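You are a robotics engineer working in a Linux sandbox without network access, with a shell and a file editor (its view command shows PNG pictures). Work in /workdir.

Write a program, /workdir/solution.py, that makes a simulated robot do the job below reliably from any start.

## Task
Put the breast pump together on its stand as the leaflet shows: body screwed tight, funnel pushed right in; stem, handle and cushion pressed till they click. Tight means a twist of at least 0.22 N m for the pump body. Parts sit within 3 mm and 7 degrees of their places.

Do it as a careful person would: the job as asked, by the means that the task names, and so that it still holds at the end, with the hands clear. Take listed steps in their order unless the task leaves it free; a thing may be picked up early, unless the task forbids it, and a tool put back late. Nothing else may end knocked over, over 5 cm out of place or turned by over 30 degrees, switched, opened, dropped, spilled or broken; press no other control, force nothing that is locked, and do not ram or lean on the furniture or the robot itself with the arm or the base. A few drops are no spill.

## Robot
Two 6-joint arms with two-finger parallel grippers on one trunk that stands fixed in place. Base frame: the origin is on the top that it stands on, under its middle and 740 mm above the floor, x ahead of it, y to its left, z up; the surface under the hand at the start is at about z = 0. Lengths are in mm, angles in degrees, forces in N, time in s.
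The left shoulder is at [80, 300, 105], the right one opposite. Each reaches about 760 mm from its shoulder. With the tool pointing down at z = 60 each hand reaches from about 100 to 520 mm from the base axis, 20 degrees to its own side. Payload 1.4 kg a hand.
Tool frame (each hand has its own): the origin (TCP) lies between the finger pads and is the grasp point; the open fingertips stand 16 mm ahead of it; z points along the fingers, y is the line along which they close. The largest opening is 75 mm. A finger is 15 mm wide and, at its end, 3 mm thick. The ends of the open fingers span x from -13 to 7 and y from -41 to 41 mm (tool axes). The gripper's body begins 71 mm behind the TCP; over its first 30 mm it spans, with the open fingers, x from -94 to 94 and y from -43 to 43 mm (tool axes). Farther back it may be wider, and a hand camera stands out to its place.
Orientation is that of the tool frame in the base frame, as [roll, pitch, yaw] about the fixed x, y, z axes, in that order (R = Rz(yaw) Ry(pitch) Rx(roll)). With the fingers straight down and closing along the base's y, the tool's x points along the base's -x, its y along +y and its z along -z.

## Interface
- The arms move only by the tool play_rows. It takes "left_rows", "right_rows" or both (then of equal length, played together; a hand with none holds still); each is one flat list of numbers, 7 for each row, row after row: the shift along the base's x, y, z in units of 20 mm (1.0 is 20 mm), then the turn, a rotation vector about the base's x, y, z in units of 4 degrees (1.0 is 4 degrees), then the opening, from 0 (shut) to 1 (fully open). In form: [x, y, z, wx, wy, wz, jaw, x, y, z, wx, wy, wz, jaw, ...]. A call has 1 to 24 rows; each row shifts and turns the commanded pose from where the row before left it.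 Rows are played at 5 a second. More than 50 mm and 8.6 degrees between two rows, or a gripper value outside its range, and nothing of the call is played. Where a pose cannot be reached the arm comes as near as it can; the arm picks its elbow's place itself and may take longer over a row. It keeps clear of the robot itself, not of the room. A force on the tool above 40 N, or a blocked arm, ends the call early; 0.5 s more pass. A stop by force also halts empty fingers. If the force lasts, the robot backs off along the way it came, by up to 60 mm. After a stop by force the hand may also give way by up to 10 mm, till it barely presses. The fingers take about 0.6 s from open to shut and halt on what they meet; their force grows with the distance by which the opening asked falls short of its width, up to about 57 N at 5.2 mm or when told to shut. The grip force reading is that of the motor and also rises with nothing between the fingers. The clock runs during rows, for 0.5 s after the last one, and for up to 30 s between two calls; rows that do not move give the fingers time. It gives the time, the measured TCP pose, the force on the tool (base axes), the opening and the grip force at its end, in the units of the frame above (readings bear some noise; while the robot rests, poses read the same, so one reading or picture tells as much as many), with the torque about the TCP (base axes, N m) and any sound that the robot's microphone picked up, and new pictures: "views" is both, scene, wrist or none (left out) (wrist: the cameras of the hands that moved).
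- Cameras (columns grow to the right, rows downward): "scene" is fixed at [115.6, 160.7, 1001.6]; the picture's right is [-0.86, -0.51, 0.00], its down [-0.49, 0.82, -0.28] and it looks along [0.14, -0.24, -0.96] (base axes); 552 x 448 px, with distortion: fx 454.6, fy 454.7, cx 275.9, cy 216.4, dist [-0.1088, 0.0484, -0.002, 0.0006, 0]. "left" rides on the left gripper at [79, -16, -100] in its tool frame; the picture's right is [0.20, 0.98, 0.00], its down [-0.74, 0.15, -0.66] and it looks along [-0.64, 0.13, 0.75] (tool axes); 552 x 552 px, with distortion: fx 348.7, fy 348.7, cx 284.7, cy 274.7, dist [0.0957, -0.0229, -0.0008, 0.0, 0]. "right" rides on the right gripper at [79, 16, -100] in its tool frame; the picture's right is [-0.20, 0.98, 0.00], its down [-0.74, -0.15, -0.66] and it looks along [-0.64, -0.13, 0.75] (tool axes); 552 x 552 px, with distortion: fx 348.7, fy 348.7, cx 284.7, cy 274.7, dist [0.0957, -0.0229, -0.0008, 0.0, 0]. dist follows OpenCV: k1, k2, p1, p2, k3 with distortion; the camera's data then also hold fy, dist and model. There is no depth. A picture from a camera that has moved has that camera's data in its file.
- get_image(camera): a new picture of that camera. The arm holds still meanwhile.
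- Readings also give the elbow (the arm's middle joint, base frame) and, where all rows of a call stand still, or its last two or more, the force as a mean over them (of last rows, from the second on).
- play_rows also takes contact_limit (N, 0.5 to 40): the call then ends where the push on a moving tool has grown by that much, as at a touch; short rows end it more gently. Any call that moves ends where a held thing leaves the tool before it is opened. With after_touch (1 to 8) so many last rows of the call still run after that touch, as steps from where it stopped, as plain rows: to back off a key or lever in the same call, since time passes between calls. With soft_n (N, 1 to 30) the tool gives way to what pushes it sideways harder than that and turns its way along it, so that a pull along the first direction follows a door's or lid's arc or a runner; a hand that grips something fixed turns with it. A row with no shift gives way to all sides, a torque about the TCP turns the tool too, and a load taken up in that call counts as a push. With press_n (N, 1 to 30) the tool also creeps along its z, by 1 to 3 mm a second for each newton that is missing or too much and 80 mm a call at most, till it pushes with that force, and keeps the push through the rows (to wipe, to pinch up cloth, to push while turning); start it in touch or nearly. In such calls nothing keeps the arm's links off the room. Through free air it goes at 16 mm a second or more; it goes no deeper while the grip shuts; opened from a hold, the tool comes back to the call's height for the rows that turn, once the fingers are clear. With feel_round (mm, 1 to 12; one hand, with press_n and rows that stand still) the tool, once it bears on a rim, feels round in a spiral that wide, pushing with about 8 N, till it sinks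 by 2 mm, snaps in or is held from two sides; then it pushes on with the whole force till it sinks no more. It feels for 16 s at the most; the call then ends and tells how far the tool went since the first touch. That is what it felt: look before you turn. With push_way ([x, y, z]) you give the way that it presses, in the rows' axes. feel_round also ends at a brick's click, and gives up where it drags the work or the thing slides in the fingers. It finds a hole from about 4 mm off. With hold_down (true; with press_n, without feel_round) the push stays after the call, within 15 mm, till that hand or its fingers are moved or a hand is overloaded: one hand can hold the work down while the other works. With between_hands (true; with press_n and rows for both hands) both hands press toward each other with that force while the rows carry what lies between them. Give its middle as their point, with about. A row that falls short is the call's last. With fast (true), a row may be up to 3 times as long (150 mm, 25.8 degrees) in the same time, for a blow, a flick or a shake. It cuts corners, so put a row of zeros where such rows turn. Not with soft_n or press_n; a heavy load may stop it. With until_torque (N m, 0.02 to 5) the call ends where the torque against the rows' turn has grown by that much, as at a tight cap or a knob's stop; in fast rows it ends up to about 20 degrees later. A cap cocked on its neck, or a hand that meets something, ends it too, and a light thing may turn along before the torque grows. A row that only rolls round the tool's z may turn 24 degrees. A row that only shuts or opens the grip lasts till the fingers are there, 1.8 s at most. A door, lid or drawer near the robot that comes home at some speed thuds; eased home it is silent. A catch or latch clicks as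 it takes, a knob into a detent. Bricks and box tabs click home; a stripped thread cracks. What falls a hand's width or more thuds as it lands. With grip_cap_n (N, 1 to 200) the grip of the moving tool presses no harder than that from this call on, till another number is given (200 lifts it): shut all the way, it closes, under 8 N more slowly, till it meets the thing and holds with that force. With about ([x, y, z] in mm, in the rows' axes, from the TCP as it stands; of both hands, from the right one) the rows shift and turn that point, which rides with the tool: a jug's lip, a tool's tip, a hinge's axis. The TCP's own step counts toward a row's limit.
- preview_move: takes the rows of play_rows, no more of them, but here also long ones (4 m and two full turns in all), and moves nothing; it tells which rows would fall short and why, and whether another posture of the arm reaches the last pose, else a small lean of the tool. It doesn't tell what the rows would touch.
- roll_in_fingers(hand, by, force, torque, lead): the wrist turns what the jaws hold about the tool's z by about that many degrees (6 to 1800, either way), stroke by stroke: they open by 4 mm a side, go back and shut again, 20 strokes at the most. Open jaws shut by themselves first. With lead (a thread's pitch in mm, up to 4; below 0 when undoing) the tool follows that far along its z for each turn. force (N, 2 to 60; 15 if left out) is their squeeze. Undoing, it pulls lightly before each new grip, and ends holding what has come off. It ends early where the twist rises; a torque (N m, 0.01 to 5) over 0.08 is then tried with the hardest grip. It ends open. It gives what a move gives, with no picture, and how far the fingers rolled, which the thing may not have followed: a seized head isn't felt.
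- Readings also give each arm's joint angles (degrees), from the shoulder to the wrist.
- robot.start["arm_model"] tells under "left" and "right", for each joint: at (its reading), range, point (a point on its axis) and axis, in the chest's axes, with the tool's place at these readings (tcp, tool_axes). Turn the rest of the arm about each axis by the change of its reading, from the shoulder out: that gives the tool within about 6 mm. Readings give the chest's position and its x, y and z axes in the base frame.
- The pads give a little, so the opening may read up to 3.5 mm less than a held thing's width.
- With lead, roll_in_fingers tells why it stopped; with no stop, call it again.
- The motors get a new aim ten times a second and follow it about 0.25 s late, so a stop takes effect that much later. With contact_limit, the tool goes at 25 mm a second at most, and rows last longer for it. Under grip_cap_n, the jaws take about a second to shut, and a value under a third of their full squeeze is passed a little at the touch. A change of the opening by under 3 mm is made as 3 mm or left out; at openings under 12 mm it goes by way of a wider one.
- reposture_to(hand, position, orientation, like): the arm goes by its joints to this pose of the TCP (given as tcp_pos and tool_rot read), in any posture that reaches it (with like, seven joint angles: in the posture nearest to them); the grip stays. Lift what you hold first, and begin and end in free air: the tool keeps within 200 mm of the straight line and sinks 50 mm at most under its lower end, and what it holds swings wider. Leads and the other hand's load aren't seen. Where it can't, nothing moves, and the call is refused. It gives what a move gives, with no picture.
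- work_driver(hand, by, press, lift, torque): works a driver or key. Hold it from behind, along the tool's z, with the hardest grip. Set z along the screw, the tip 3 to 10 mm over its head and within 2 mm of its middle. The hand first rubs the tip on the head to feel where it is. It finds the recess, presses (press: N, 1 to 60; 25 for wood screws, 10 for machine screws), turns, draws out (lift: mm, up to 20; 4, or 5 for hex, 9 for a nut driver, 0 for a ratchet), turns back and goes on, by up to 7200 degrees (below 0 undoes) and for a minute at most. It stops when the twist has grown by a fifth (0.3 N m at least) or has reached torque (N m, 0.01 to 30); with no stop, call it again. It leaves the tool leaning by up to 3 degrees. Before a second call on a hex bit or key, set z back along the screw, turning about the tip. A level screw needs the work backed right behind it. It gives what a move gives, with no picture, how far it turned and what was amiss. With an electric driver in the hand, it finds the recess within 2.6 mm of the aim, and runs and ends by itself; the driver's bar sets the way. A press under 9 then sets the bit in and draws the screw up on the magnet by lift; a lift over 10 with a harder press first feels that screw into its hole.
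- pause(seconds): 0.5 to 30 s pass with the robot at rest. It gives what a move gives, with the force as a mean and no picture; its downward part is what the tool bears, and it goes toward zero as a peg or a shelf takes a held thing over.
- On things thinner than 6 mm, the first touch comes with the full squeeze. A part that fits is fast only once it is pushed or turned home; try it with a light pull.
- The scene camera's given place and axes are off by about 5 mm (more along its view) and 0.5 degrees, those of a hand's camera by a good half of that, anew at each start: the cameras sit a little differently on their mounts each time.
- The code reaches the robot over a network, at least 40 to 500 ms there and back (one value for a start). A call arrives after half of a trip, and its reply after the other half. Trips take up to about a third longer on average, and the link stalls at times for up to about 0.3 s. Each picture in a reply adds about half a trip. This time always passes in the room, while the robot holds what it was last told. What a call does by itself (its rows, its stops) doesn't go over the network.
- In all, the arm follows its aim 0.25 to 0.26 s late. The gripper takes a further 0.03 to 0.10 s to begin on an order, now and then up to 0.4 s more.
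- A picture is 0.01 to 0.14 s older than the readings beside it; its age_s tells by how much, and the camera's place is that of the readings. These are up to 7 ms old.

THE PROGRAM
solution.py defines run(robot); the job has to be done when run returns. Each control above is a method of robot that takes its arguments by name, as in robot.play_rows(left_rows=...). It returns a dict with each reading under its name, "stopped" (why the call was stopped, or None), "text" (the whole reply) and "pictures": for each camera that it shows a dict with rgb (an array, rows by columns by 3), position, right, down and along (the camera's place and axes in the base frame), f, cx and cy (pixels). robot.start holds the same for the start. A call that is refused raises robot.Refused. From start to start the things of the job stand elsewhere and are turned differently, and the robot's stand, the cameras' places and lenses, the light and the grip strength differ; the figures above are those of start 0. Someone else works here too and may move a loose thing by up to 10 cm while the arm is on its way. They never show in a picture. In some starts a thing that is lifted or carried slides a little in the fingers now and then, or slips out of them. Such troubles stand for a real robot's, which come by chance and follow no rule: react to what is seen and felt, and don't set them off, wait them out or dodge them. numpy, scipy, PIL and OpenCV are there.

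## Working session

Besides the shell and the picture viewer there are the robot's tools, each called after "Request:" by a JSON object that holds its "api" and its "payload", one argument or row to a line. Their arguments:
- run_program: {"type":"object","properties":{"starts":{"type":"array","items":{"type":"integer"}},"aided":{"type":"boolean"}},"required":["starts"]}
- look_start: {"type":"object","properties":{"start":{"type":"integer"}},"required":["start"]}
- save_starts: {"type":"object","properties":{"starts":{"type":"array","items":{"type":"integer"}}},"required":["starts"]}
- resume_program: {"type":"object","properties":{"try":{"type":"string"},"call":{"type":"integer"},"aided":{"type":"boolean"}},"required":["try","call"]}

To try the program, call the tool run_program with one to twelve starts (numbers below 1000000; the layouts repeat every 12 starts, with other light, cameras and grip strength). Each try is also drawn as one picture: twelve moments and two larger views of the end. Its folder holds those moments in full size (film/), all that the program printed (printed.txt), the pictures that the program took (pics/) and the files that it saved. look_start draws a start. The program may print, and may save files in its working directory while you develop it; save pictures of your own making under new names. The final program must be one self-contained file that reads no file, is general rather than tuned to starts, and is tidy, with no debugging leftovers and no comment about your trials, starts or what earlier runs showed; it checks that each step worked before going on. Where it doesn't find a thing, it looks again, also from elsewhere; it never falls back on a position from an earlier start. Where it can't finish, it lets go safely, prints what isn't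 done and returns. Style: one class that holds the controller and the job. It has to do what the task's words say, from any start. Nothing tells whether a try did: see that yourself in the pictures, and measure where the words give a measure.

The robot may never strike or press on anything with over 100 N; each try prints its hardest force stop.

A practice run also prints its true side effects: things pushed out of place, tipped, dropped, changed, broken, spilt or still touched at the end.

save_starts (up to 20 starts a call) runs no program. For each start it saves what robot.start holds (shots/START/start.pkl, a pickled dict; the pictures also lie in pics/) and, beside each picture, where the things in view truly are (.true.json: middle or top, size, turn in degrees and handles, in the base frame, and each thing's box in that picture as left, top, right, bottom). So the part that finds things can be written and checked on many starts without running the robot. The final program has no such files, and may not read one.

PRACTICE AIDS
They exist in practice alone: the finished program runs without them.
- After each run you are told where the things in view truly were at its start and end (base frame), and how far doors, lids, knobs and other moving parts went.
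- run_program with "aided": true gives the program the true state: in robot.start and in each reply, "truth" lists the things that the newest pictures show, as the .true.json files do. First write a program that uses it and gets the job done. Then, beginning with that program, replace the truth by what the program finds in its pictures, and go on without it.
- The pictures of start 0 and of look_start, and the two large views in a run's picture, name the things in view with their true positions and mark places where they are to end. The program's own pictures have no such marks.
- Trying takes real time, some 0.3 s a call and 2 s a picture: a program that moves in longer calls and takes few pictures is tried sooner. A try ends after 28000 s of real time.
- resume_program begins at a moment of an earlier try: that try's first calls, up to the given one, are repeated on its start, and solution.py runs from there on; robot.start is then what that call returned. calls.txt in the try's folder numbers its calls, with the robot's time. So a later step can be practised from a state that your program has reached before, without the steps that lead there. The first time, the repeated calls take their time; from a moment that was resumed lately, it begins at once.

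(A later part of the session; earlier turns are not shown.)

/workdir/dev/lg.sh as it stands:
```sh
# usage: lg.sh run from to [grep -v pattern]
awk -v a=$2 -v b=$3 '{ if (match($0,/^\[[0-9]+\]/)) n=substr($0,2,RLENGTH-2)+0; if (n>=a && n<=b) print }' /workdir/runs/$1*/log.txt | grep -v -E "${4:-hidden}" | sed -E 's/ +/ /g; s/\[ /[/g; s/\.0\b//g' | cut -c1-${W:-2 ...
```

```bash
cd /workdir; cat src/e_core.py
```

```text
# ---------------------------------------------------------------- the job

FIXED = union(lathe([(0, 0), (48, 0), (48, 80), (28, 110), (28, 700), (0, 700)], 8),
              *[moved(shape, shift(place * (1, 1, 0))) for place in SHOULDER.values()
                for shape in (box(-38, 38, 102, 0, 22), lathe([(0, 0), (45, 0), (45, 105), (0, 105)], 8))])
DRIFT = scatter((0.2, 0.2, 0.2, 0.5, 0.5, 0.5))
ROOM = 12.0
PAD_GIVE = 0.8
BACK_OFF = 45.0


class PumpJob:
    """Keeps the estimate of the scene, moves the arms and works through the leaflet's steps."""

    def __init__(self, robot):
        self.robot = robot
        self.random = np.random.default_rng(0)
        self.nodes, self.arms, self.heard = {}, {}, ''
        self.seated = []
        self.cov = np.diag(np.tile([0.6, 0.6, 0.6, 3, 3, 3, 15, 15, 15], 2) ** 2)
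        for k, hand in enumerate(SIDE):
            arm = self.arms[hand] = Record(at=slice(9 * k, 9 * k + 9), error=np.zeros(9), trim=np.zeros(6), opening=FULL_GAP,
                                           held=None)
            self.read_arm(hand, robot.start)
            arm.aim = arm.q
            self.put(hand, None, EYE, DRIFT)
            self.put(hand + ' camera', hand, camera_mount(hand), scatter((0.25, 0.25, 0.25, 3, 3, 3)))
        scene = robot.start['pictures']['scene']
        turned = Rotation.from_matrix(np.array([scene['right'], scene['down'], scene['along']]).T).as_rotvec(degrees=True)
        self.put('scene camera', None, to_pose(np.r_[turned, scene['position']]), scatter((0.5, 0.5, 0.5, 5, 5, 10)))
        for hand, arm in self.arms.items():
            self.observe(hand, None, chain(hand, arm.q)[-1], np.diag([0, 0, 0, 1, 1, 1]) / 4.0 ** 2)

    # ------------------------------------------------------------ the estimate
    # Each hand, camera and thing is a node with a pose in its parent's frame. The filter's state holds
    # the errors of these poses and, for each arm, the errors of its joint readings and of its base.

    def put(self, name, parent, local, spread):
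        """Starts a node anew, with nothing known of it but this pose and covariance."""
        if name not in self.nodes:
            self.nodes[name] = Record(at=slice(len(self.cov), len(self.cov) + 6))
            self.cov = np.pad(self.cov, (0, 6))
        node = self.nodes[name]
        node.parent, node.local, node.known = parent, local, True
        self.cov[node.at] = self.cov[:, node.at] = 0
        self.cov[node.at, node.at] = spread

    def loosen(self, name, spread):
        at = self.nodes[name].at
        self.cov[at, at] += spread

    def things(self):
        return [name for name in SHAPES if name in self.nodes and self.nodes[name].known]

    def frames(self, hand, q):
        error = self.arms[hand].error
        return shift(error[6:]) @ chain(hand, q + error[:6])

    def solve(self, hand, T):
        """The joint readings at which the tool truly has these poses."""
        error = self.arms[hand].error
        return joint_angles(hand, shift(-error[6:]) @ T @ inv(self.nodes[hand].local)) - error[:6]

    def locate(self, name):
        """A node's pose in the base frame, and how that turns and shifts with the filter's state."""
        if name is None:
            return EYE, np.zeros((6, len(self.cov)))
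        node = self.nodes[name]
        T, J = self.locate(node.parent)
        if name in SIDE:
            arm = self.arms[name]
            links = self.frames(name, arm.q)
            T, J[:, arm.at] = links[-1], np.c_[joint_axes(name, links), np.eye(6)[:, 3:]]
        T = T @ node.local
        J[:, node.at] = adjoint(T)
        return T, J

    def where(self, name):
        return self.locate(name)[0]

    def relative(self, name, reference):
        (T, J), (base, J_base) = self.locate(name), self.locate(reference)
        return inv(base) @ T, adjoint(inv(T)) @ (J - J_base)

    def observe(self, name, reference, seen, information):
        """Takes in that a node was seen at this pose in the frame of another."""
        T, J = self.relative(name, reference)
        gain = self.cov @ J.T @ np.linalg.solve(np.eye(6) + information @ J @ self.cov @ J.T, information)
        change = gain @ to_vector(inv(T) @ seen)
        self.cov -= gain @ (J @ self.cov)
        self.cov = (self.cov + self.cov.T) / 2
        for arm in self.arms.values():
            arm.error = arm.error + change[arm.at]
        for node in self.nodes.values():
            node.local = node.local @ to_pose(change[node.at])

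    def attach(self, name, parent):
        """From now on the node moves with this parent."""
        node, A = self.nodes[name], np.eye(len(self.cov))
        node.local, A[node.at] = self.relative(name, parent)
        node.parent, self.cov = parent, A @ self.cov @ A.T

    def lineage(self, name):
        return [] if name is None else [name] + self.lineage(self.nodes[name].parent)

    def riding_on(self, name):
        return [thing for thing in self.things() if name in self.lineage(thing)]

    # ------------------------------------------------------------ the arms

    def read_arm(self, hand, reply):
        arm = self.arms[hand]
        turned = Rotation.from_euler('xyz', reply[hand + '_tool_rot'], degrees=True).as_rotvec(degrees=True)
        arm.q = joint_angles(hand, to_pose(np.r_[turned, reply[hand + '_tcp_pos']]))
        arm.gap, arm.force = reply[hand + '_finger_gap'], np.array(reply[hand + '_ft_force'])
        arm.torque = np.array(reply[hand + '_wrist_torque'])

    def call(self, control, **arguments):
        reply = getattr(self.robot, control)(**arguments)
        self.heard += reply['text'].lower()
        for hand, arm in self.arms.items() if control != 'get_image' else ():
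            before = arm.q
            self.read_arm(hand, reply)
            node, kept = self.nodes[hand], np.exp(-np.abs(arm.q - before).max() / 50)
            node.local = to_pose(kept * to_vector(node.local))
            self.cov[node.at] *= kept
            self.cov[:, node.at] *= kept
            self.loosen(hand, (1 - kept ** 2) * DRIFT)
        return reply

    def play(self, paths, **options):
        """Plays a list of joint angles for each given hand, then a row at rest; tells whether they ran through."""
        ways, rows = {}, {}
        for hand, path in paths.items():
            q = [self.arms[hand].aim, *path]
            ways[hand] = np.concatenate([q[:1]] + [self.joint_steps(hand, a, b, 40, 7.5) for a, b in zip(q, q[1:])])
        count = max(len(q) for q in ways.values())
        for hand, q in ways.items():
            arm, T = self.arms[hand], chain(hand, q[np.minimum(np.arange(count + 1), len(q) - 1)])[:, -1]
            rows[hand] = np.c_[np.diff(T[:, :3, 3], axis=0) / 20, to_vector(T[1:] @ inv(T[:-1]))[:, :3] / 4,
                               np.full(count, arm.opening / FULL_GAP)]
            arm.aim = q[-1]
        for k in range(0, count, 24):
            reply = self.call('play_rows', **{hand + '_rows': r[k:k + 24].ravel().tolist() for hand, r in rows.items()}, **options)
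            if reply['stopped'] or any('out of reach' in key for key in reply):
                for hand in paths:
                    self.arms[hand].aim, self.arms[hand].trim = self.arms[hand].q, np.zeros(6)
                return False
        return True

    def joint_steps(self, hand, a, b, step, angle):
        """Joint angles from a, which is left out, to b, so close that the tool moves by no more than step and angle."""
        T = chain(hand, np.linspace(a, b, 9))[:, -1]
        x = to_vector(inv(T[:-1]) @ T[1:])
        n = int(np.ceil(8 * max(norm(x[:, 3:], axis=1).max() / step, norm(x[:, :3], axis=1).max() / angle, 0.1)))
        return np.linspace(a, b, n + 1)[1:]

    def follow(self, hand, poses, **options):
        """Takes the tool through these true poses."""
        arm, q = self.arms[hand], self.solve(hand, np.array(poses))
        if leeway(q).min() < -2:
            raise RuntimeError(f'the {hand} arm cannot reach that far')
        return self.play({hand: q + arm.trim}, **options)

    def move(self, hand, T, step=12.0, **options):
        return self.follow(hand, between(self.where(hand), T, step, step / 2.5), **options)

    def settle(self, hand, T, tolerance=0.4):
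        """Makes up for the joints' give and friction until the tool is at T."""
        arm = self.arms[hand]
        for _ in range(4):
            miss = to_vector(inv(self.where(hand)) @ T)
            if norm(miss[3:]) < tolerance and norm(miss[:3]) < 1.5 * tolerance:
                return
            arm.trim = np.clip(arm.aim - arm.q, -2, 2)
            self.follow(hand, [T])

    def set_opening(self, hand, opening, **options):
        self.arms[hand].opening = opening
        self.play({hand: [self.arms[hand].aim] * 3}, **options)

    # ------------------------------------------------------------ keeping clear

    def balls(self, hand, q, gap):
        """Centres, for each set of joint angles, and radii of the balls that fill an arm."""
        links = self.frames(hand, q)
        groups = [(links[..., k, :, :], np.array(balls, float)) for k, balls in LINK_BALLS.items()]
        groups.append((links[..., 6, :, :] @ self.nodes[hand].local, hand_balls(hand, gap)))
        return np.concatenate([apply(T, balls[:, :3]) for T, balls in groups], -2), np.concatenate([b[:, 3] for _, b in groups])

    def solids(self, names, view_from=EYE):
        poses = {name: view_from @ self.where(name) for name in names}
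        return [(poses[name] @ frame, solid) for name in names for frame, solid in SHAPES[name].solids]

    def clearance(self, hand, q, gap=None, ignore=(), laden=False, alone=False):
        """The least room round an arm at each set of joint angles; laden counts what it holds, alone leaves out the other arm."""
        arm, other = self.arms[hand], self.arms[OTHER[hand]]
        centres, radii = self.balls(hand, q, arm.gap if gap is None else gap)
        own = norm(centres[:, :6] - centres[:, -4, None], axis=2).min(1) - radii[0] - radii[-4]
        carried = self.riding_on(hand)
        if laden and carried:
            load = np.concatenate([apply(self.relative(name, hand)[0], SKINS[name]) for name in carried])
            centres = np.concatenate([centres, apply(self.frames(hand, q)[:, -1] @ self.nodes[hand].local, load)], 1)
            radii = np.r_[radii, np.ones(len(load))]
        centres, radii = centres[:, 2:], radii[2:]
        points = centres.reshape(-1, 3)
        obstacles = self.solids([name for name in self.things() if name not in carried and name not in ignore])
        room = np.minimum(distance(obstacles + FIXED.solids, points), points[:, 2])
        if not alone:
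            theirs, sizes = self.balls(OTHER[hand], other.q, other.gap)
            coarse = (sizes > 10) | (np.arange(len(sizes)) % 5 == 0)
            near = np.flatnonzero((np.abs(points - theirs.mean(0)) < np.abs(theirs - theirs.mean(0)).max(0) + 110).all(1))
            room[near] = np.minimum(room[near], (cdist(points[near], theirs[coarse]) - sizes[coarse] - 10).min(1))
        return np.minimum(own, (room.reshape(len(q), -1) - radii).min(1))

    def route(self, hand, goal):
        """Joint angles to pass through on a free way to the goal."""
        start = self.arms[hand].q
        ends = np.array([start, goal])
        tight, tips = self.clearance(hand, ends, laden=True) - 1, chain(hand, ends)[:, -1, :3, 3]

        def free(*corners):
            for a, b in zip(corners, corners[1:]):
                q = self.joint_steps(hand, a, b, 10, 4)
                wanted = (tight + 0.1 * cdist(chain(hand, q)[:, -1, :3, 3], tips)).min(1).clip(max=ROOM)
                if (leeway(q) < min(leeway(ends).min(), 2)).any() or (self.clearance(hand, q, laden=True) < wanted).any():
                    return False
            return True

        def shortened(way):
            for k in range(len(way) - 2, 0, -1):
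                if free(way[k - 1], way[k + 1]):
                    del way[k]
            return way[1:]

        if free(start, goal):
            return [goal]
        trees = [[start]], [[goal]]
        for attempt in range(400):
            ours, theirs = trees[attempt % 2], trees[1 - attempt % 2]
            way = ours[0 if attempt < 8 else self.random.integers(len(ours))]
            if attempt < 8:
                q = way[-1] + np.array([0, -1, 0, 0.3, 0, 0]) * 7 * (1 + attempt // 2)
            else:
                q = way[-1] + self.random.normal(size=(6, 6)) * self.random.uniform(4, 30)
                q = np.clip(q, JOINT_LOW + 4, JOINT_HIGH - 4)
                q = q[self.clearance(hand, q, laden=True).argmax()]
            q = np.clip(q, JOINT_LOW + 4, JOINT_HIGH - 4)
            if free(way[-1], q):
                ours.append(way + [q])
                for rest in sorted(theirs, key=lambda w: norm(w[-1] - q))[:2]:
                    if free(q, rest[-1]):
                        return shortened((ours[-1] + rest[::-1])[::1 - attempt % 2 * 2])
        raise RuntimeError(f'no free way for the {hand} arm')

    def travel(self, hand, T):
        """Takes the tool to T on a way that keeps clear of everything known."""
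        arm, goal = self.arms[hand], self.solve(hand, T)
        if leeway(goal) < -1:
            raise RuntimeError(f'the {hand} arm cannot reach that far')
        corners, path = [arm.aim] + self.route(hand, goal), []
        for a, b in zip(corners, corners[1:]):
            path += [*self.joint_steps(hand, a, b, 30, 7), b]
        arm.trim = np.zeros(6)
        if not self.play({hand: path}):
            raise RuntimeError(f'the {hand} arm was stopped on its way')

    def rest(self, hand):
        T = shift(SHOULDER[hand] + (170, 50 * SIDE[hand], 125)) @ aimed(15 * SIDE[hand], 25)
        if np.abs(self.arms[hand].q - self.solve(hand, T)).max() > 5:
            self.travel(hand, T)

    # ------------------------------------------------------------ measuring

    def picture(self, camera):
        view = make_view(self.call('get_image', camera=camera)['pictures'][camera])
        view.camera = camera + ' camera'
        return view

    def cover(self, view, name):
        """What may hide a thing, in the camera's frame."""
        W = inv(self.where(view.camera))
        balls = [self.balls(hand, arm.q, arm.gap) for hand, arm in self.arms.items()]
        balls = np.concatenate([np.c_[apply(W, centres), radii + 0.8] for centres, radii in balls])
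        return Record(balls=balls[(balls[:, 2] > 0) & (norm(balls[:, :3], axis=1) > balls[:, 3] + 15)],
                      solids=self.solids([thing for thing in self.things() if thing != name], W))

    def calibrate_mount(self, hand, picture):
        """Finds how a hand's camera sits from where the fingers show in its picture."""
        view, shape, bare = make_view(picture), jaws(self.arms[hand].gap), Record(balls=np.zeros((0, 4)), solids=[])
        C, J = self.relative(hand, hand + ' camera')
        fits = [refine(view, shape, C @ shift(offset), C, J @ self.cov @ J.T, bare, (14, 10, 8, 6, 4, 3, 2, 1.5))
                for offset in np.r_[np.zeros((1, 3)), 4 * np.eye(3), -4 * np.eye(3)]]
        fit = max(fits, key=lambda f: f.quality)
        if fit.quality > 0.4:
            self.observe(hand, hand + ' camera', fit.pose, softened(fit.information, scatter((0.1, 0.1, 0.1, 0.3, 0.3, 0.3))))

    def shape(self, name):
        """A thing's shape as it is now: a soft part is squashed between the fingers."""
        for hand, arm in self.arms.items():
            if arm.held == name and PARTS[name].soft:
                across, S = self.relative(hand, name)[0][:3, 1], EYE.copy()
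                S[:3, :3] -= np.outer(across, across) * np.clip(1 - (arm.gap + PAD_GIVE) / arm.width, 0, 0.5)
                return moved(SHAPES[name], S)
        return SHAPES[name]

    def fit(self, view, name, slack=0.0, starts=(EYE,)):
        """The best fit of a thing near where it is expected, or None where too little of it would show."""
        shape, cover = self.shape(name), self.cover(view, name)
        C, J = self.relative(name, view.camera)
        spread = J @ self.cov @ J.T + slack
        line = outline(view, shape, C, cover, step=4)
        if line.shown < 0.3 or line.weight.sum() < 8:
            return None
        motion = edge_motion(view, line, C)
        blur = np.sqrt(np.percentile((motion @ spread * motion).sum(1), 90))
        poses = [C @ start for start in starts]
        if blur > 1.5:
            slid = [found for T in poses for found in slide(view, shape, T, 3 * blur + 3, cover)]
            poses = [C] + [T for _, T in sorted(slid, key=lambda found: -found[0])[:3]]
        firmness = np.linalg.inv(spread + scatter((0.5,) * 6))
        fits = [refine(view, shape, T, C, 4 * spread + scatter((1.5, 1.5, 1.5, 1, 1, 1)), cover) for T in poses]
        for fit in fits:
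            miss = to_vector(inv(C) @ fit.pose)
            fit.surprise = miss @ firmness @ miss
        return max(fits, key=lambda f: f.quality * min(1, f.shown / line.shown + 0.2) - 0.002 * min(f.surprise, 50))

    def take_in(self, view, name, fit):
        sight = inv(fit.pose)[:3, 3] - SKINS[name].mean(0)
        noise = scatter((0.4, 0.4, 0.4, 0.25, 0.25, 0.25), shift(SKINS[name].mean(0)))
        noise[3:, 3:] += np.outer(sight, sight) * (0.2 / np.ptp(SKINS[name], axis=0).mean() + 0.008) ** 2
        self.observe(name, view.camera, fit.pose, softened(fit.information, noise / fit.shown))

    def measure(self, view, name):
        """Updates a thing from a picture: True where it was seen, False where it is missing, None where it is hidden."""
        fit = self.fit(view, name)
        if fit is None:
            return None
        if fit.quality < GOOD_FIT:
            return False
        self.take_in(view, name, fit)
        return True

    def look(self, camera, *names):
        view = self.picture(camera)
        return [self.measure(view, name) for name in names]
```

```bash
cd /workdir; cat src/f_job.py; cat dev/exp.py; cat solution.py
```

```text
    # ------------------------------------------------------------ gripping

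    def viewpoint(self, hand, point, reach, apart_from=None):
        """A free tool pose from which the hand's camera sees a point from about this far, below the fingers."""
        bearing = heading(point - SHOULDER[hand])
        swing, tilt, far = (g.ravel() for g in np.meshgrid(np.arange(-75, 76, 15), np.arange(0, 71, 10), (1, 1.2, 1.5)))
        sight = unit(np.array([0, -0.36, 1]))
        T = shift(point) @ aimed(bearing + swing, tilt) @ shift(-apply(camera_mount(hand), np.outer(far * reach, sight)))
        q = self.solve(hand, T)
        cost = np.abs(swing) / 90 + np.abs(tilt - 25) / 40 + 3 * far
        eyes = apply(T, camera_mount(hand)[:3, 3])
        if apart_from is not None:
            cost += np.abs(angle_between(eyes - point, apart_from - point) - 90) / 25
        centres, radii = self.balls(OTHER[hand], self.arms[OTHER[hand]].q, self.arms[OTHER[hand]].gap)
        cost += 2 * hidden_by_balls(np.c_[centres, radii + 5][radii > 5], point, eyes).any(1)
        cost += 2 * hidden(self.solids([n for n in self.things() if distance(self.solids([n]), point[None])[0] > 25]), point, eyes)
        fine = np.flatnonzero(leeway(q) > 4)
        fine = fine[self.clearance(hand, q[fine], laden=True) > 20] if len(fine) else fine
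        return T[fine[cost[fine].argmin()]] if len(fine) else None

    def rate_grips(self, hand, name, part_poses, grips, lift, wanted, alone=True, ignore=()):
        """Cost of holding a part at these poses with these grips, and of the way out along lift; inf where it cannot be done."""
        tools = part_poses @ grips.pose
        shape, tools = tools.shape[:-2], tools.reshape(-1, 4, 4)
        opening = np.broadcast_to(grips.opening, shape).ravel()
        way = -BACK_OFF * tools[:, :3, 2] if lift is None else lift[None]
        q = self.solve(hand, shift(np.multiply.outer((0, 0.5, 1), way)) @ tools)
        left = leeway(q).min(0)
        cost = np.where((left > 3) & np.broadcast_to(wanted, shape).ravel(), 3 / np.maximum(left, 1), np.inf)
        for gap in np.unique(opening):
            k = np.flatnonzero(np.isfinite(cost) & (opening == gap))
            if len(k):
                room = self.clearance(hand, q[:, k].reshape(-1, 6), gap, [name, *ignore], alone=alone).reshape(3, -1).min(0)
                cost[k] += np.where(room > 0.5, 1.5 / np.maximum(room, 0.5), np.inf)
        return (cost + np.nan_to_num(np.abs(q[0, :, 4] - 90) / 90 + np.abs(q[0, :, 5]) / 200)).reshape(shape)

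    def choose_grip(self, name):
        """The hand and grip that suit both taking a part up and putting it in its place."""
        part, grips, options = PARTS[name], GRIPS[name], []
        T, seat = self.where(name), self.where(part.on) @ part.seat
        for hand in SIDE:
            take = self.rate_grips(hand, name, T, grips, UP * (part.lift + 15), np.isfinite(grips.cost)) + grips.cost
            give = self.rate_grips(hand, name, seat, grips, seat[:3, 2] * (part.depth + 10), np.isfinite(take).any(1)[:, None])
            cost = take + (give if part.keyed else give.min(1, keepdims=True))
            k = np.unravel_index(cost.argmin(), cost.shape)
            options.append(Record(cost=cost[k], hand=hand, pose=grips.pose[k], width=grips.width[k[0], 0], opening=grips.opening[k[0], 0]))
        return min(options, key=lambda option: option.cost)

    def pick(self, name, grip):
        hand, arm, part = grip.hand, self.arms[grip.hand], PARTS[name]
        self.rest(OTHER[hand])
        self.set_opening(hand, FULL_GAP)
        self.travel(hand, self.viewpoint(hand, apply(self.where(name), SKINS[name].mean(0)), 200))
        self.look(hand, name)
        arm.opening = grip.opening
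        self.travel(hand, rise(part.lift + 15) @ self.where(name) @ grip.pose)
        self.look(hand, name)
        self.settle(hand, rise(part.lift + 15) @ self.where(name) @ grip.pose, 1.0)
        self.move(hand, rise(3) @ self.where(name) @ grip.pose)
        self.look(hand, name)
        self.settle(hand, self.where(name) @ grip.pose)
        self.set_opening(hand, 0, grip_cap_n=part.squeeze)
        self.attach(name, hand)
        arm.held, arm.width = name, grip.width
        self.loosen(name, scatter((2, 3, 2, 0.7, 1.5, 0.7), grip.pose))
        self.centre_in_fingers(hand, name)
        self.move(hand, rise(part.lift + 15) @ self.where(hand), 8)
        self.look(hand, name)

    def centre_in_fingers(self, hand, name):
        """Takes in that the closed fingers hold a round part with its axis midway between them."""
        G = self.relative(name, hand)[0]
        pad = inv(G) @ shift((0, 0, 8))
        axis = unit(G[:3, 2] * (1, 0, 1))
        straight = G @ to_pose(np.r_[G[:3, :3].T @ np.cross(G[:3, 2], axis) * np.degrees(1), 0, 0, 0])
        straight = shift((0, -apply(straight, UP * pad[2, 3])[1], 0)) @ straight
        frame = rise(pad[2, 3]) @ rz(heading(pad[:3, 1]) - 90)
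        self.observe(name, hand, straight, np.linalg.inv(scatter((1.5, 1e3, 1e3, 1e3, 0.4, 1e3), frame)))

    def hover(self, hand, name):
        """Brings the held part just before its place, lined up with it; gives its spin there."""
        part, G = PARTS[name], inv(self.relative(name, hand)[0])
        seat = self.where(part.on) @ part.seat
        spins = np.arange(0, 1 if part.keyed else 360, 5)
        held = Record(pose=G, opening=min(FULL_GAP, self.arms[hand].gap + 10))
        cost = self.rate_grips(hand, name, seat @ rz(spins), held, seat[:3, 2] * (part.depth + 15), True)
        if not np.isfinite(cost.min()):
            raise RuntimeError(f'the {name} cannot be brought to its place in this grip')
        spin = spins[cost.argmin()]
        self.travel(hand, self.tool_for(hand, name, spin, part.depth + 15))
        self.look(hand, part.on, name)
        helper = OTHER[hand]
        mouth = apply(seat, UP * (part.depth + 5))
        T = self.viewpoint(helper, mouth, 210, self.where(hand + ' camera')[:3, 3])
        if T is not None:
            self.travel(helper, T)
            self.look(helper, part.on, name)
        self.move(hand, self.tool_for(hand, name, spin, part.depth + 6))
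        self.settle(hand, self.tool_for(hand, name, spin, part.depth + 4))
        self.look(hand, part.on, name)
        if T is not None:
            self.look(helper, part.on, name)
        self.settle(hand, self.tool_for(hand, name, spin, part.depth + 2))
        return spin

    def tool_for(self, hand, name, spin, height):
        """The tool's pose when the held part is this far short of its place."""
        part = PARTS[name]
        return self.where(part.on) @ part.seat @ rz(spin) @ rise(height) @ inv(self.relative(name, hand)[0])

    def let_go(self, hand, name):
        arm, part = self.arms[hand], PARTS[name]
        self.attach(name, part.on)
        arm.held = None
        self.loosen(name, scatter((1, 1, 1, 0.7, 0.7, 1)))
        self.set_opening(hand, min(FULL_GAP, arm.gap + 16))
        self.move(hand, shift(self.where(name)[:3, 2] * (part.lift + 10)) @ self.where(hand), 8)

    def reach_for(self, name, grip, way):
        """Brings the open hand round a thing, coming in against this way out."""
        hand = grip.hand
        self.arms[hand].opening = grip.opening
        self.travel(hand, shift(way) @ self.where(name) @ grip.pose)
        self.look(hand, name)
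        self.move(hand, shift(4 * unit(way)) @ self.where(name) @ grip.pose)
        self.look(hand, name)
        self.settle(hand, self.where(name) @ grip.pose, 0.8)

    # ------------------------------------------------------------ pressing

    def bearing(self, hand, T, way, force, twist=0.0):
        """Joint aims at which the tool stays on the line through T along way and pushes along it."""
        q = self.solve(hand, shift((self.where(hand) - T)[:3, 3] @ way * way) @ T)
        return q + joint_give(hand, q, apply(chain(hand, q)[-1], (0, 0, 8)), force * way, twist)

    def press(self, hand, T, way, forces, holder=None):
        """Pushes harder and harder till something clicks; the holder pushes back. Gives the last force."""
        arm, self.heard = self.arms[hand], ''
        held_at = self.where(holder) if holder else None
        for force in forces:
            paths = {hand: [self.bearing(hand, T, way, force)] * 2}
            if holder:
                q = self.solve(holder, held_at @ rise(0.2 * force))
                paths[holder] = [q + joint_give(holder, q, held_at[:3, 3], 0.7 * force * held_at[:3, 2])] * 2
            done = not self.play(paths)
            self.rec(hand, T, force, holder, held_at)
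            if done or 'snap' in self.heard or 'click' in self.heard or norm(arm.force) > 29:
                break
        return force

    def ease_off(self, poses):
        """Takes the load off these hands, which end at the given poses."""
        self.play({hand: np.linspace(self.arms[hand].aim, self.solve(hand, T), 5)[1:] for hand, T in poses.items()})
        for hand in poses:
            self.arms[hand].trim = np.zeros(6)

    def choose_hold(self, hand, facing):
        """The best grip on the handle's cap for pushing back in this direction."""
        grips, T = GRIPS['handle'], self.where('handle')
        askew = angle_between((T @ grips.pose)[..., :3, 2], facing)
        cost = (askew / 25) ** 2 + self.rate_grips(hand, 'handle', T, grips, 30 * UP, np.isfinite(grips.cost) & (askew < 45), alone=False)
        k = np.unravel_index(cost.argmin(), cost.shape)
        return Record(cost=cost[k], hand=hand, pose=grips.pose[k], opening=grips.opening[k[0], 0])

    # ------------------------------------------------------------ screwing

    def best_stroke(self, hand, wanted):
        """The grip on the body from which the hand can turn it best by the wanted angle, and how far."""
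        grips, way = GRIPS['body'], int(np.sign(wanted))
        cost = self.rate_grips(hand, 'body', self.where('body'), grips, UP * 20, True, alone=False)
        reach = np.cumprod([np.roll(np.isfinite(cost), -way * k, 1) for k in range(20)], 0).sum(0) * 10 - 10
        middle = np.take_along_axis(cost, (np.arange(len(SPINS)) + way * (np.minimum(reach, abs(wanted)) // 20).astype(int)) % len(SPINS), 1)
        k = np.unravel_index((np.minimum(reach, abs(wanted)) - 7 * (cost + grips.cost) - 7 * middle).argmax(), cost.shape)
        return Record(hand=hand, pose=grips.pose[k], width=grips.width[k[0], 0], opening=grips.opening[k[0], 0],
                      angle=way * min(reach[k], abs(wanted)))

    def twist(self, hand, angle, force):
        """Turns the gripped body about its axis, pressing down with this force; gives the tool's unloaded pose."""
        T = self.where(hand)
        poses = spun(T, np.linspace(0, angle, int(abs(angle) // 5) + 2), self.where('body'))
        poses = poses[np.cumprod(leeway(self.solve(hand, poses)) > 1) > 0]
        if force:
            self.press(hand, T, -UP, [force])
        self.play({hand: [self.bearing(hand, rise(-0.2 * force) @ P, -UP, force) for P in poses]})
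        self.rec(hand, poses[-1], force)
        return poses[-1]

    def tighten(self, hand, T):
        """Presses the bottle firmly into the stand, so that it cannot turn along, and twists on; tells whether the body is tight."""
        arm, axis = self.arms[hand], self.where('body')
        force = self.press(hand, T, -UP, (14, 20, 24))
        before = arm.torque[2]
        for angle in range(3, 16, 3):
            P = spun(T, -angle, axis)
            self.play({hand: [self.bearing(hand, P, -UP, force)]})
            self.rec(hand, P, force)
            if arm.torque[2] - before > TIGHT:
                break
        tight = arm.torque[2] - before > TIGHT
        self.ease_off({hand: P})
        return tight

    def release_body(self, hand, gripped_at):
        turned = to_vector(self.where(hand) @ inv(gripped_at))[2]
        self.nodes['body'].local = self.nodes['body'].local @ rz(turned)
        self.loosen('body', scatter((0.3, 0.3, 4, 0.2, 0.2, 0.7)))
        self.loosen('bottle', scatter((1.5, 1.5, 0, 0.5, 0.5, 0)))
        self.loosen('stand', scatter((0, 0, 0, 1.5, 1.5, 0)))
        self.set_opening(hand, FULL_GAP)
        self.move(hand, rise(20) @ self.where(hand))
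        return turned


def run(robot):
    PumpJob(robot).run()
from harness import *
class Exp(Dev):
    def begin(s):
        s.seed()
        for h in SIDE: s.calibrate_mount(h,s.robot.start['pictures'][h])
        s.look('scene',*[n for n in s.things() if n!='leaflet'])
        for h in SIDE: s.look(h,*[n for n in s.things() if n in PARTS or n=='stand'])
        for h in SIDE: s.rest(h)
        s.get(); s.seed_missing()
    def get(s): s.call('get_image',camera='scene')
    def seed_missing(s):
        for n,t in s.truth.items():
            if n not in s.nodes: s.put(n,None,truepose(t,n),scatter((.5,.5,5 if n in('body','handle') else .5,4,4,.5)))
    def state(s,h,name,tag=''):
        a=s.arms[h]; p=PARTS[name]; R=inv(s.where(p.on)@p.seat)@s.where(name)
        s.say(tag,'rel',R[:3,3],'tilt',round(angle_between(R[:3,2],UP),1),'lag',to_vector(chain(h,a.q)[-1]@inv(chain(h,a.aim)[-1]))[:3],chain(h,a.q)[-1,:3,3]-chain(h,a.aim)[-1,:3,3],'F',a.force,'T',[float(x) for x in a.torque],'gap',a.gap,[c[2] for c in s.calls if h+'_finger_force' in c[2]][-1][h+'_finger_force'])
    def rec(s,h,T,F,holder=None,H=None):
        a=s.arms[h]; s.say(f'F{F}','F',a.force,[float(x) for x in a.torque],'off',(s.where(h)-T)[:3,3],to_vector(s.where(h)@inv(T))[:3],'gap',a.gap,*(['| H',s.arms[holder].force,(s.where(holder)-H)[:3,3]] if holder else []))
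    def push(s,h,name,spin,heights,fmax=15):
        a=s.arms[h]; p=PARTS[name]; axis=(s.where(p.on)@p.seat)[:3,2]; f0=None
        for z in heights:
            s.follow(h,[s.tool_for(h,name,spin,z)]); s.state(h,name,f'z={z}')
            if f0 is None: f0=a.force
            if (a.force-f0)@axis>fmax: break
    def show(s,*names):
        s.get()
        s.say('   TRUE',*[f"{n} {t['centre']} z{t['foot_top_z']} t{t['tilt']} y{t['yaw']:.0f} |" for n in names for t in [truth_of(s.last,n)] if t])
def go(robot,f,ck=None):
    s=Exp(robot,ck)
    try: f(s)
    except Exception: s.say(traceback.format_exc()); print('EXC')
    s.dump()
import sys; sys.path.insert(0,'/workdir/dev')
from exp import *
def f(s):
    for name in ('handle','funnel','cushion'):
        g=s.choose_grip(name); h=g.hand; o=OTHER[h]; s.say(name,h,g.cost,angle_between(g.pose[:3,2],-UP))
        s.pick(name,g); s.state(h,name,'held')
        spin=s.hover(h,name); s.ck(); p=PARTS[name]; d=p.depth
        s.push(h,name,spin,np.arange(d,-3,-4.),5); s.show('bottle','body',name)
        way=-s.where(name)[:3,2]; holder=None
        if name!='handle':
            hold=s.choose_hold(o,way*(-1,-1,1)); H=s.where('handle')@hold.pose; s.say('hold',hold.cost,heading(H[:3,2]),angle_between(H[:3,2],-UP),heading(way))
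            s.reach_for('handle',hold,30*UP); s.set_opening(o,0,grip_cap_n=200); holder=o; H=s.where(o); s.say('holder gap',s.arms[o].gap); s.show('bottle','body',name); s.ck()
        s.press(h,s.where(h),way,(5,10,14,18,22,25),holder); s.show('stand','bottle','body',name)
        s.ease_off({h:s.tool_for(h,name,spin,0),**({o:H} if holder else {})}); s.state(h,name)
        s.let_go(h,name); s.look(h,name)
        if holder: s.set_opening(o,75); s.move(o,rise(30)@s.where(o))
        s.rest(h); s.rest(OTHER[h]); s.show('stand','bottle','body',name); s.ck()
def run(robot): go(robot,f,'/workdir/runs/020_start0/ck480.pkl')
```

```bash
cd /workdir; W=260 sh dev/lg.sh 021 524 660 | head -120; ls runs/021_start0 runs/021_start0/film; cat dev/crop2.py dev/fits.py
```

```text
[524] TRUE stand [407, -45, 12] z[0, 24] t0 y-100 | bottle [408, -45, 53] z[5, 101] t0 y137 | body [402, -54, 136] z[89, 183] t0 y59 | handle [419, -26, 145] z[93, 197] t0 y60 |
[524] CHECKPOINT cpu 4
[524] funnel right 0.8656947441592252 0.00011459665254114654
[527] right funnel q0.64 s0.91 sur9 [-0.2 -0.2 -0. 0.2 -2.1 2.3] e[0.6 -1.2 0.2] t0
[529] right funnel q0.66 s0.95 sur12 [-0.1 -0.3 -0.1 0.4 -2.5 2.2] e[0.6 -1.3 0.3] t0
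[532] right funnel q0.68 s0.92 sur9 [-0.3 -0.2 0. -0.7 -2. 1.6] e[0.2 -1.3 0.5] t0
[538] right funnel q0.65 s0.95 sur5 [-0.6 0.5 0.3 -1.3 -2.2 1.9] e[1.3 -0.9 0.9] t0
[538] held rel [-209.6 -71.7 110.4] tilt 54.5 lag [-0.2 0.1 -0.1] [0.7 -0.4 -0.5] F [0.2 -0.8 -1.4] T [0, -0.07, 0.01] gap 59 57.3
[540] right body q0.69 s0.59 sur2 [-0.2 -0.1 0.4 1. 0.5 0.1] e[2.2 -0.1 0.7] t0
[540] right funnel q0.53 s0.95 sur2 [0.7 -0.1 0.1 -0.2 0.4 0.7] e[1.4 -0.1 0.6] t54
[542] left body q0.68 s0.57 sur2 [0.1 0.5 -0.3 -0.6 -1. -0.3] e[2.1 0. 0.8] t0
[542] left funnel q0.60 s0.82 sur6 [-1.2 0. 0.2 -0.3 1.3 -0.4] e[2.3 -0.1 0.6] t54
[548] right body q0.70 s0.57 sur1 [-0.2 -0. 0. 0.8 -0.2 0.1] e[2. 0. 0.7] t0
[548] right funnel q0.53 s0.95 sur2 [0.4 -0.3 -0. 0. -0.2 0.9] e[2.4 0.8 0.8] t55
[549] left body q0.68 s0.57 sur2 [0.1 0.2 -0.4 -0.3 -0.8 -0.6] e[1.9 0. 0.7] t0
[549] left funnel q0.59 s0.87 sur1 [-0.1 -0.2 0.2 -0.4 0.5 0.1] e[2.4 0.8 0.8] t55
[553] CHECKPOINT cpu 5
[554] z=26 rel [0.2 1.3 27.2] tilt 0.2 lag [-0.3 -0.1 -0. ] [-1.5 -0.6 1. ] F [0.4 -0.5 0.7] T [0, -0.04, 0] gap 59 56.8
[555] z=22 rel [-0.1 1.3 23.2] tilt 0.3 lag [-0.4 -0.2 0. ] [-1.5 -0.8 0.9] F [-0.8 -0.5 -0.4] T [0, 0.02, 0.03] gap 59 57.2
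[556] z=18 rel [0.2 0.4 18.2] tilt 0.2 lag [-0.3 -0.2 -0. ] [-0.3 -0.5 0.4] F [-2.3 -0.6 -1.7] T [0, 0.01, 0.01] gap 59 56.7
[557] z=14 rel [0.1 1. 14.7] tilt 0.3 lag [-0.4 -0.2 -0.1] [-1.1 -0.4 0.7] F [0.5 0.1 1.3] T [-0.01, 0.04, 0.06] gap 59 57.1
[558] z=10 rel [0.4 1.6 10.8] tilt 0.2 lag [-0.4 -0.3 0. ] [-1.6 -0.1 1. ] F [0.8 -1.1 0.9] T [0.02, 0, 0.01] gap 59 56.8
[559] z=6 rel [0.5 1. 6. ] tilt 0.3 lag [-0.4 -0.2 0. ] [-0.6 0.2 0.7] F [-0.9 -2.1 -0.6] T [-0.03, 0.04, 0.03] gap 59 57.2
[560] z=2 rel [-0.2 1.2 1.9] tilt 0.3 lag [-0.4 -0.2 -0. ] [-1. 0.1 0.1] F [0.4 -0.9 1.1] T [0, 0, 0.04] gap 59 57
[561] z=-2 rel [3. 0.1 -1.4] tilt 0.3 lag [-0. -0.8 0. ] [0.2 0.3 2.5] F [-1.8 -1.6 2.9] T [0, -0.02, 0.01] gap 59 57
[562] TRUE bottle [408, -44, 53] z[5, 102] t2 y136 | body [405, -51, 137] z[88, 185] t2 y59 | funnel [384, -86, 166] z[115, 217] t55 y-41 |
[562] hold 1.5352362739243506 -100.48714802752664 55.76528430679147 60.153710844340615
[564] left handle q0.53 s0.53 sur55 [0.2 1.1 -0.3 7.6 -0.8 0.2] e[-1.5 -1.8 0.2] t2
[566] left handle q0.43 s0.69 sur25 [1.7 0.6 -0.1 3. 0.9 2.1] e[0.5 -0.6 -1.1] t2
[570] holder gap 49
[571] TRUE bottle [409, -44, 53] z[5, 102] t2 y136 | body [405, -50, 136] z[88, 185] t2 y58 | funnel [384, -85, 166] z[115, 218] t55 y-41 |
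[571] CHECKPOINT cpu 6
[572] F5 F [-2.6 -3.2 0.4] [0.04, -0.11, 0.04] off [0.3 0.3 -0.1] [-0.1 -0. -0. ] gap 59 | H [-2.7 3.2 0.5] [-1.5 -2. -1.1]
[573] F10 F [-0.8 -4.4 5.1] [-0.06, 0.03, 0.03] off [0.1 -0.2 -0.8] [-0.2 -0.3 -0.2] gap 59 | H [-3.7 6.6 2.2] [-1.5 -3.1 -1.7]
[574] F14 F [-3.5 -8.6 7.5] [-0.03, -0.04, 0] off [-0. 0.1 -1.3] [-0.2 -0.2 -0.3] gap 59 | H [3.5 5. 7.3] [-2.2 -3.7 -1.8]
[575] F18 F [-7.6 -11.8 7.8] [-0.12, -0.05, -0.04] off [0.4 0.2 -1.5] [-0.4 0.1 -0.4] gap 59 | H [3.8 6.9 8.7] [-2.4 -4.8 -2. ]
[576] F22 F [-9.7 -13.2 9.8] [0.06, -0.24, -0.1] off [0.4 0.4 -1.5] [-0.5 0.2 -0.4] gap 59 | H [2.5 8.5 7.1] [-2.5 -5.6 -2.4]
[577] F25 F [-7.3 -14.2 13.8] [0.08, -0.01, -0.08] off [0.1 0.3 -2.5] [-0.4 0.1 -0.4] gap 59 | H [3.3 10.8 12.5] [-3.6 -6.4 -1.8]
[578] TRUE stand [407, -45, 12] z[0, 24] t0 y-100 | bottle [409, -44, 53] z[5, 102] t1 y136 | body [405, -52, 136] z[88, 184] t1 y59 | funnel [385, -87, 166] z[115, 217] t54 y-42 |
[579] rel [3. -0.7 0.1] tilt 0.5 lag [0.2 -0.6 0.1] [1.1 0.9 2.1] F [0.9 -0.2 0.3] T [0.03, -0.03, -0.03] gap 59 56.5
[582] right funnel q0.55 s0.95 sur6 [1.2 -0.4 -0. 0.6 -0.9 2.3] e[3.1 -0.1 1.7] t56
[587] TRUE stand [407, -45, 12] z[0, 24] t0 y-100 | bottle [408, -44, 53] z[5, 101] t0 y135 | body [402, -53, 136] z[89, 183] t0 y58 | funnel [380, -89, 164] z[112, 217] t57 y-46 |
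[587] CHECKPOINT cpu 6
[587] cushion right 0.9550364266806401 0.00011459665254114654
[590] right cushion q0.70 s0.93 sur10 [0.1 0.1 0. 0.5 -2.3 1.9] e[0.2 -0.2 -0.3] t0
[592] right cushion q0.66 s0.93 sur12 [-0.1 -0.1 0.1 -1.1 -1.8 2.8] e[0. -0.6 -0.4] t0
[595] right cushion q0.68 s0.93 sur8 [-0.3 0.2 0.1 -1.1 -1.5 1.8] e[-0.1 -0.4 -0.3] t0
[602] right cushion q0.61 s0.90 sur14 [1.8 1. -0.1 -0.6 0.8 -3.6] e[0.5 -0.1 3.9] t0
[602] held rel [191.7 -211.2 143. ] tilt 55 lag [-0.3 0.1 0.1] [0.4 -0.7 -0.5] F [-1.1 -0.2 -1.6] T [0, -0.02, 0.01] gap 44.1 5.1
[604] right funnel q0.28 s0.51 sur9 [1.5 0.1 0.1 -0. -1.5 0.2] e[5.7 1. 3.2] t57
[604] right cushion q0.60 s0.90 sur3 [-0.4 1.3 -0.7 -0.5 -0.1 -0.8] e[0.4 -0.4 0.7] t54
[606] left funnel q0.56 s0.76 sur18 [1.9 -0.2 -0.4 -2.7 -1.6 0.6] e[5.7 1. 3.2] t57
[606] left cushion q0.55 s0.68 sur18 [-0.4 -0.9 0.8 3.3 2.5 -2.1] e[0.3 -0.2 1.6] t54
[612] right funnel q0.58 s0.48 sur13 [1.3 -0.8 -0.2 -1.1 -1.2 0.4] e[3.6 0.1 2.8] t57
[612] right cushion q0.59 s0.89 sur2 [0.1 0.8 -0.3 -0.6 -0.2 0.1] e[2. 0.5 1.7] t55
[613] left funnel q0.55 s0.75 sur5 [0.5 0.2 -0.3 -1.5 0.4 -0.8] e[3. 0.3 2.6] t57
[613] left cushion q0.58 s0.60 sur7 [-0.7 -0.3 0.1 0.8 0.4 -1.4] e[1.9 0.5 1.7] t55
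[617] CHECKPOINT cpu 8
[618] z=12 rel [-0.7 -0. 11.7] tilt 0.3 lag [0.1 0.1 0.1] [-0.2 -0.4 -0.2] F [-0.8 -1.5 -0.9] T [0, 0.03, 0] gap 39.2 7
[619] z=8 rel [-0.7 0.7 8.6] tilt 0.3 lag [0.1 -0. -0. ] [-0.3 -0.8 0.8] F [-0.6 -1.2 1. ] T [0.01, 0.02, 0.06] gap 39.2 7.1
[620] z=4 rel [-0.7 0.3 4.4] tilt 0.2 lag [0. 0.1 -0. ] [-0.4 -0.8 0.4] F [-1.8 -0.9 0. ] T [-0.01, 0.03, 0.04] gap 39.2 6.8
[621] z=0 rel [-0.5 -0. 1.1] tilt 0.3 lag [0.1 0.1 0.1] [-0.6 -1.6 0.4] F [0.2 -1.7 1.7] T [-0.02, 0, 0.06] gap 39.2 7.7
[622] TRUE bottle [408, -44, 53] z[5, 101] t0 y135 | body [402, -53, 136] z[89, 183] t0 y58 | cushion [367, -110, 182] z[148, 215] t56 y-31 |
[622] hold 1.6097663617421212 -101.45959519205125 56.118957576186595 58.91238756043554
[624] left handle q0.55 s0.53 sur15 [-0.3 -1.2 -0.5 -0.8 2.3 1.1] e[2.5 2.8 -0.5] t0
[626] left handle q0.41 s0.69 sur5 [-1. 0.4 -0.5 0.2 0.9 0.4] e[2. 2.7 0. ] t0
[628] holder gap 48.8
[629] TRUE bottle [408, -44, 53] z[5, 102] t0 y135 | body [403, -53, 136] z[89, 183] t0 y58 | cushion [367, -110, 182] z[148, 215] t56 y-31 |
[629] CHECKPOINT cpu 9
[630] F5 F [-0.5 -1.2 0.7] [-0.02, 0, 0.04] off [0. 0. 0.] [0. 0. 0.] gap 39.2 | H [-2.6 2.3 -0.5] [-0.6 -1.5 -0.8]
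[631] F10 F [-1.6 -4.9 3.2] [-0.03, 0.05, 0.06] off [0.3 0.5 -1. ] [0.1 -0.2 0.1] gap 39.2 | H [3.7 2.5 4.2] [-1.5 -2.3 -2. ]
[632] F14 F [-5. -7.3 3.4] [0.06, -0.04, 0.05] off [1. 0.6 -1.1] [-0.1 -0.2 -0. ] gap 39.2 | H [-1.7 7.6 3.5] [-1.2 -3.1 -2.5]
[633] F18 F [-4.3 -7.3 4.6] [0.08, -0.03, 0.02] off [1.6 1.9 -2.2] [-0.2 -0.1 0.2] gap 39.2 | H [1.1 6.3 6.8] [-2.1 -4. -2.5]
[634] F22 F [-2.8 -7.5 6.2] [-0.01, -0.03, 0] off [3.3 2.9 -5.1] [-0.4 -0.2 -0.2] gap 39.2 | H [-0.1 10. 4.9] [-2.7 -6.8 -2.4]
[635] F25 F [-2.7 -7.5 7.5] [0.02, -0.02, -0.01] off [4.5 4.8 -6.7] [-0.5 -0.2 -0.1] gap 39.2 | H [0.4 8.9 8.8] [-2.8 -7.6 -2.9]
[636] TRUE stand [408, -44, 12] z[0, 24] t0 y-100 | bottle [408, -45, 53] z[4, 102] t2 y135 | body [403, -57, 135] z[86, 183] t2 y57 | cushion [367, -113, 180] z[147, 213] t56 y-31 |
[637] rel [0.2 0.2 -0.5] tilt 0.3 lag [-0.3 -0.3 -0.1] [0.4 0.4 -0.1] F [-0.1 0.6 -1.5] T [0.04, -0.03, 0.01] gap 39.2 7.7
[640] right cushion q0.16 s0.95 sur1 [0.2 -0. -0. -0.2 -0.9 -0.5] e[25.2 25.5 -11.2] t51
[645] TRUE stand [408, -44, 12] z[0, 24] t0 y-100 | bottle [408, -43, 53] z[5, 101] t0 y135 | body [402, -52, 136] z[89, 183] t0 y57 | cushion [230, -348, 205] z[177, 233] t21 y-78 |
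[645] CHECKPOINT cpu 9
runs/021_start0:
calls.pkl
calls.txt
ck506.pkl
ck524.pkl
ck553.pkl
ck571.pkl
ck587.pkl
ck617.pkl
ck629.pkl
ck645.pkl
film
film.png
fits
log.txt
pics
printed.txt
solution.py

runs/021_start0/film:
00_437s.png
01_486s.png
02_540s.png
03_601s.png
04_664s.png
05_679s.png
06_730s.png
07_747s.png
08_771s.png
09_816s.png
10_831s.png
11_848s.png
import sys,cv2,glob; sys.path.insert(0,'/workdir/dev')
from harness import tile
# usage: run  file:x0,y0,x1,y1 ...   (coordinates in the picture turned upright)
run=glob.glob(f'/workdir/runs/{sys.argv[1]}*')[0]; ims=[]
for a in sys.argv[2:]:
    f,*b=a.split(':'); im=cv2.imread(glob.glob(f'{run}/pics/{f}*.png')[0])[...,::-1]
    if im.shape[0]==552: im=im[::-1,::-1]
    if b: x0,y0,x1,y1=map(int,b[0].split(',')); im=im[y0:y1,x0:x1]
    z=375/max(im.shape[:2]); ims.append(cv2.resize(im,None,fx=z,fy=z,interpolation=cv2.INTER_CUBIC))
tile(ims,'/workdir/pics/m.png')
import sys,glob,cv2; sys.path.insert(0,'/workdir/dev')
from harness import tile
run=glob.glob(f'/workdir/runs/{sys.argv[1]}*')[0]; lo,hi=int(sys.argv[2]),int(sys.argv[3]); names=sys.argv[4:]
fs=[f for f in sorted(glob.glob(run+'/fits/*.png')) if lo<=int(f.split('/')[-1].split('_')[0])<=hi and (not names or any(n in f.split('/')[-1] for n in names))]
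tile([cv2.imread(f)[...,::-1] for f in fs[:24]],'/workdir/pics/m.png',1500); print(len(fs))
```

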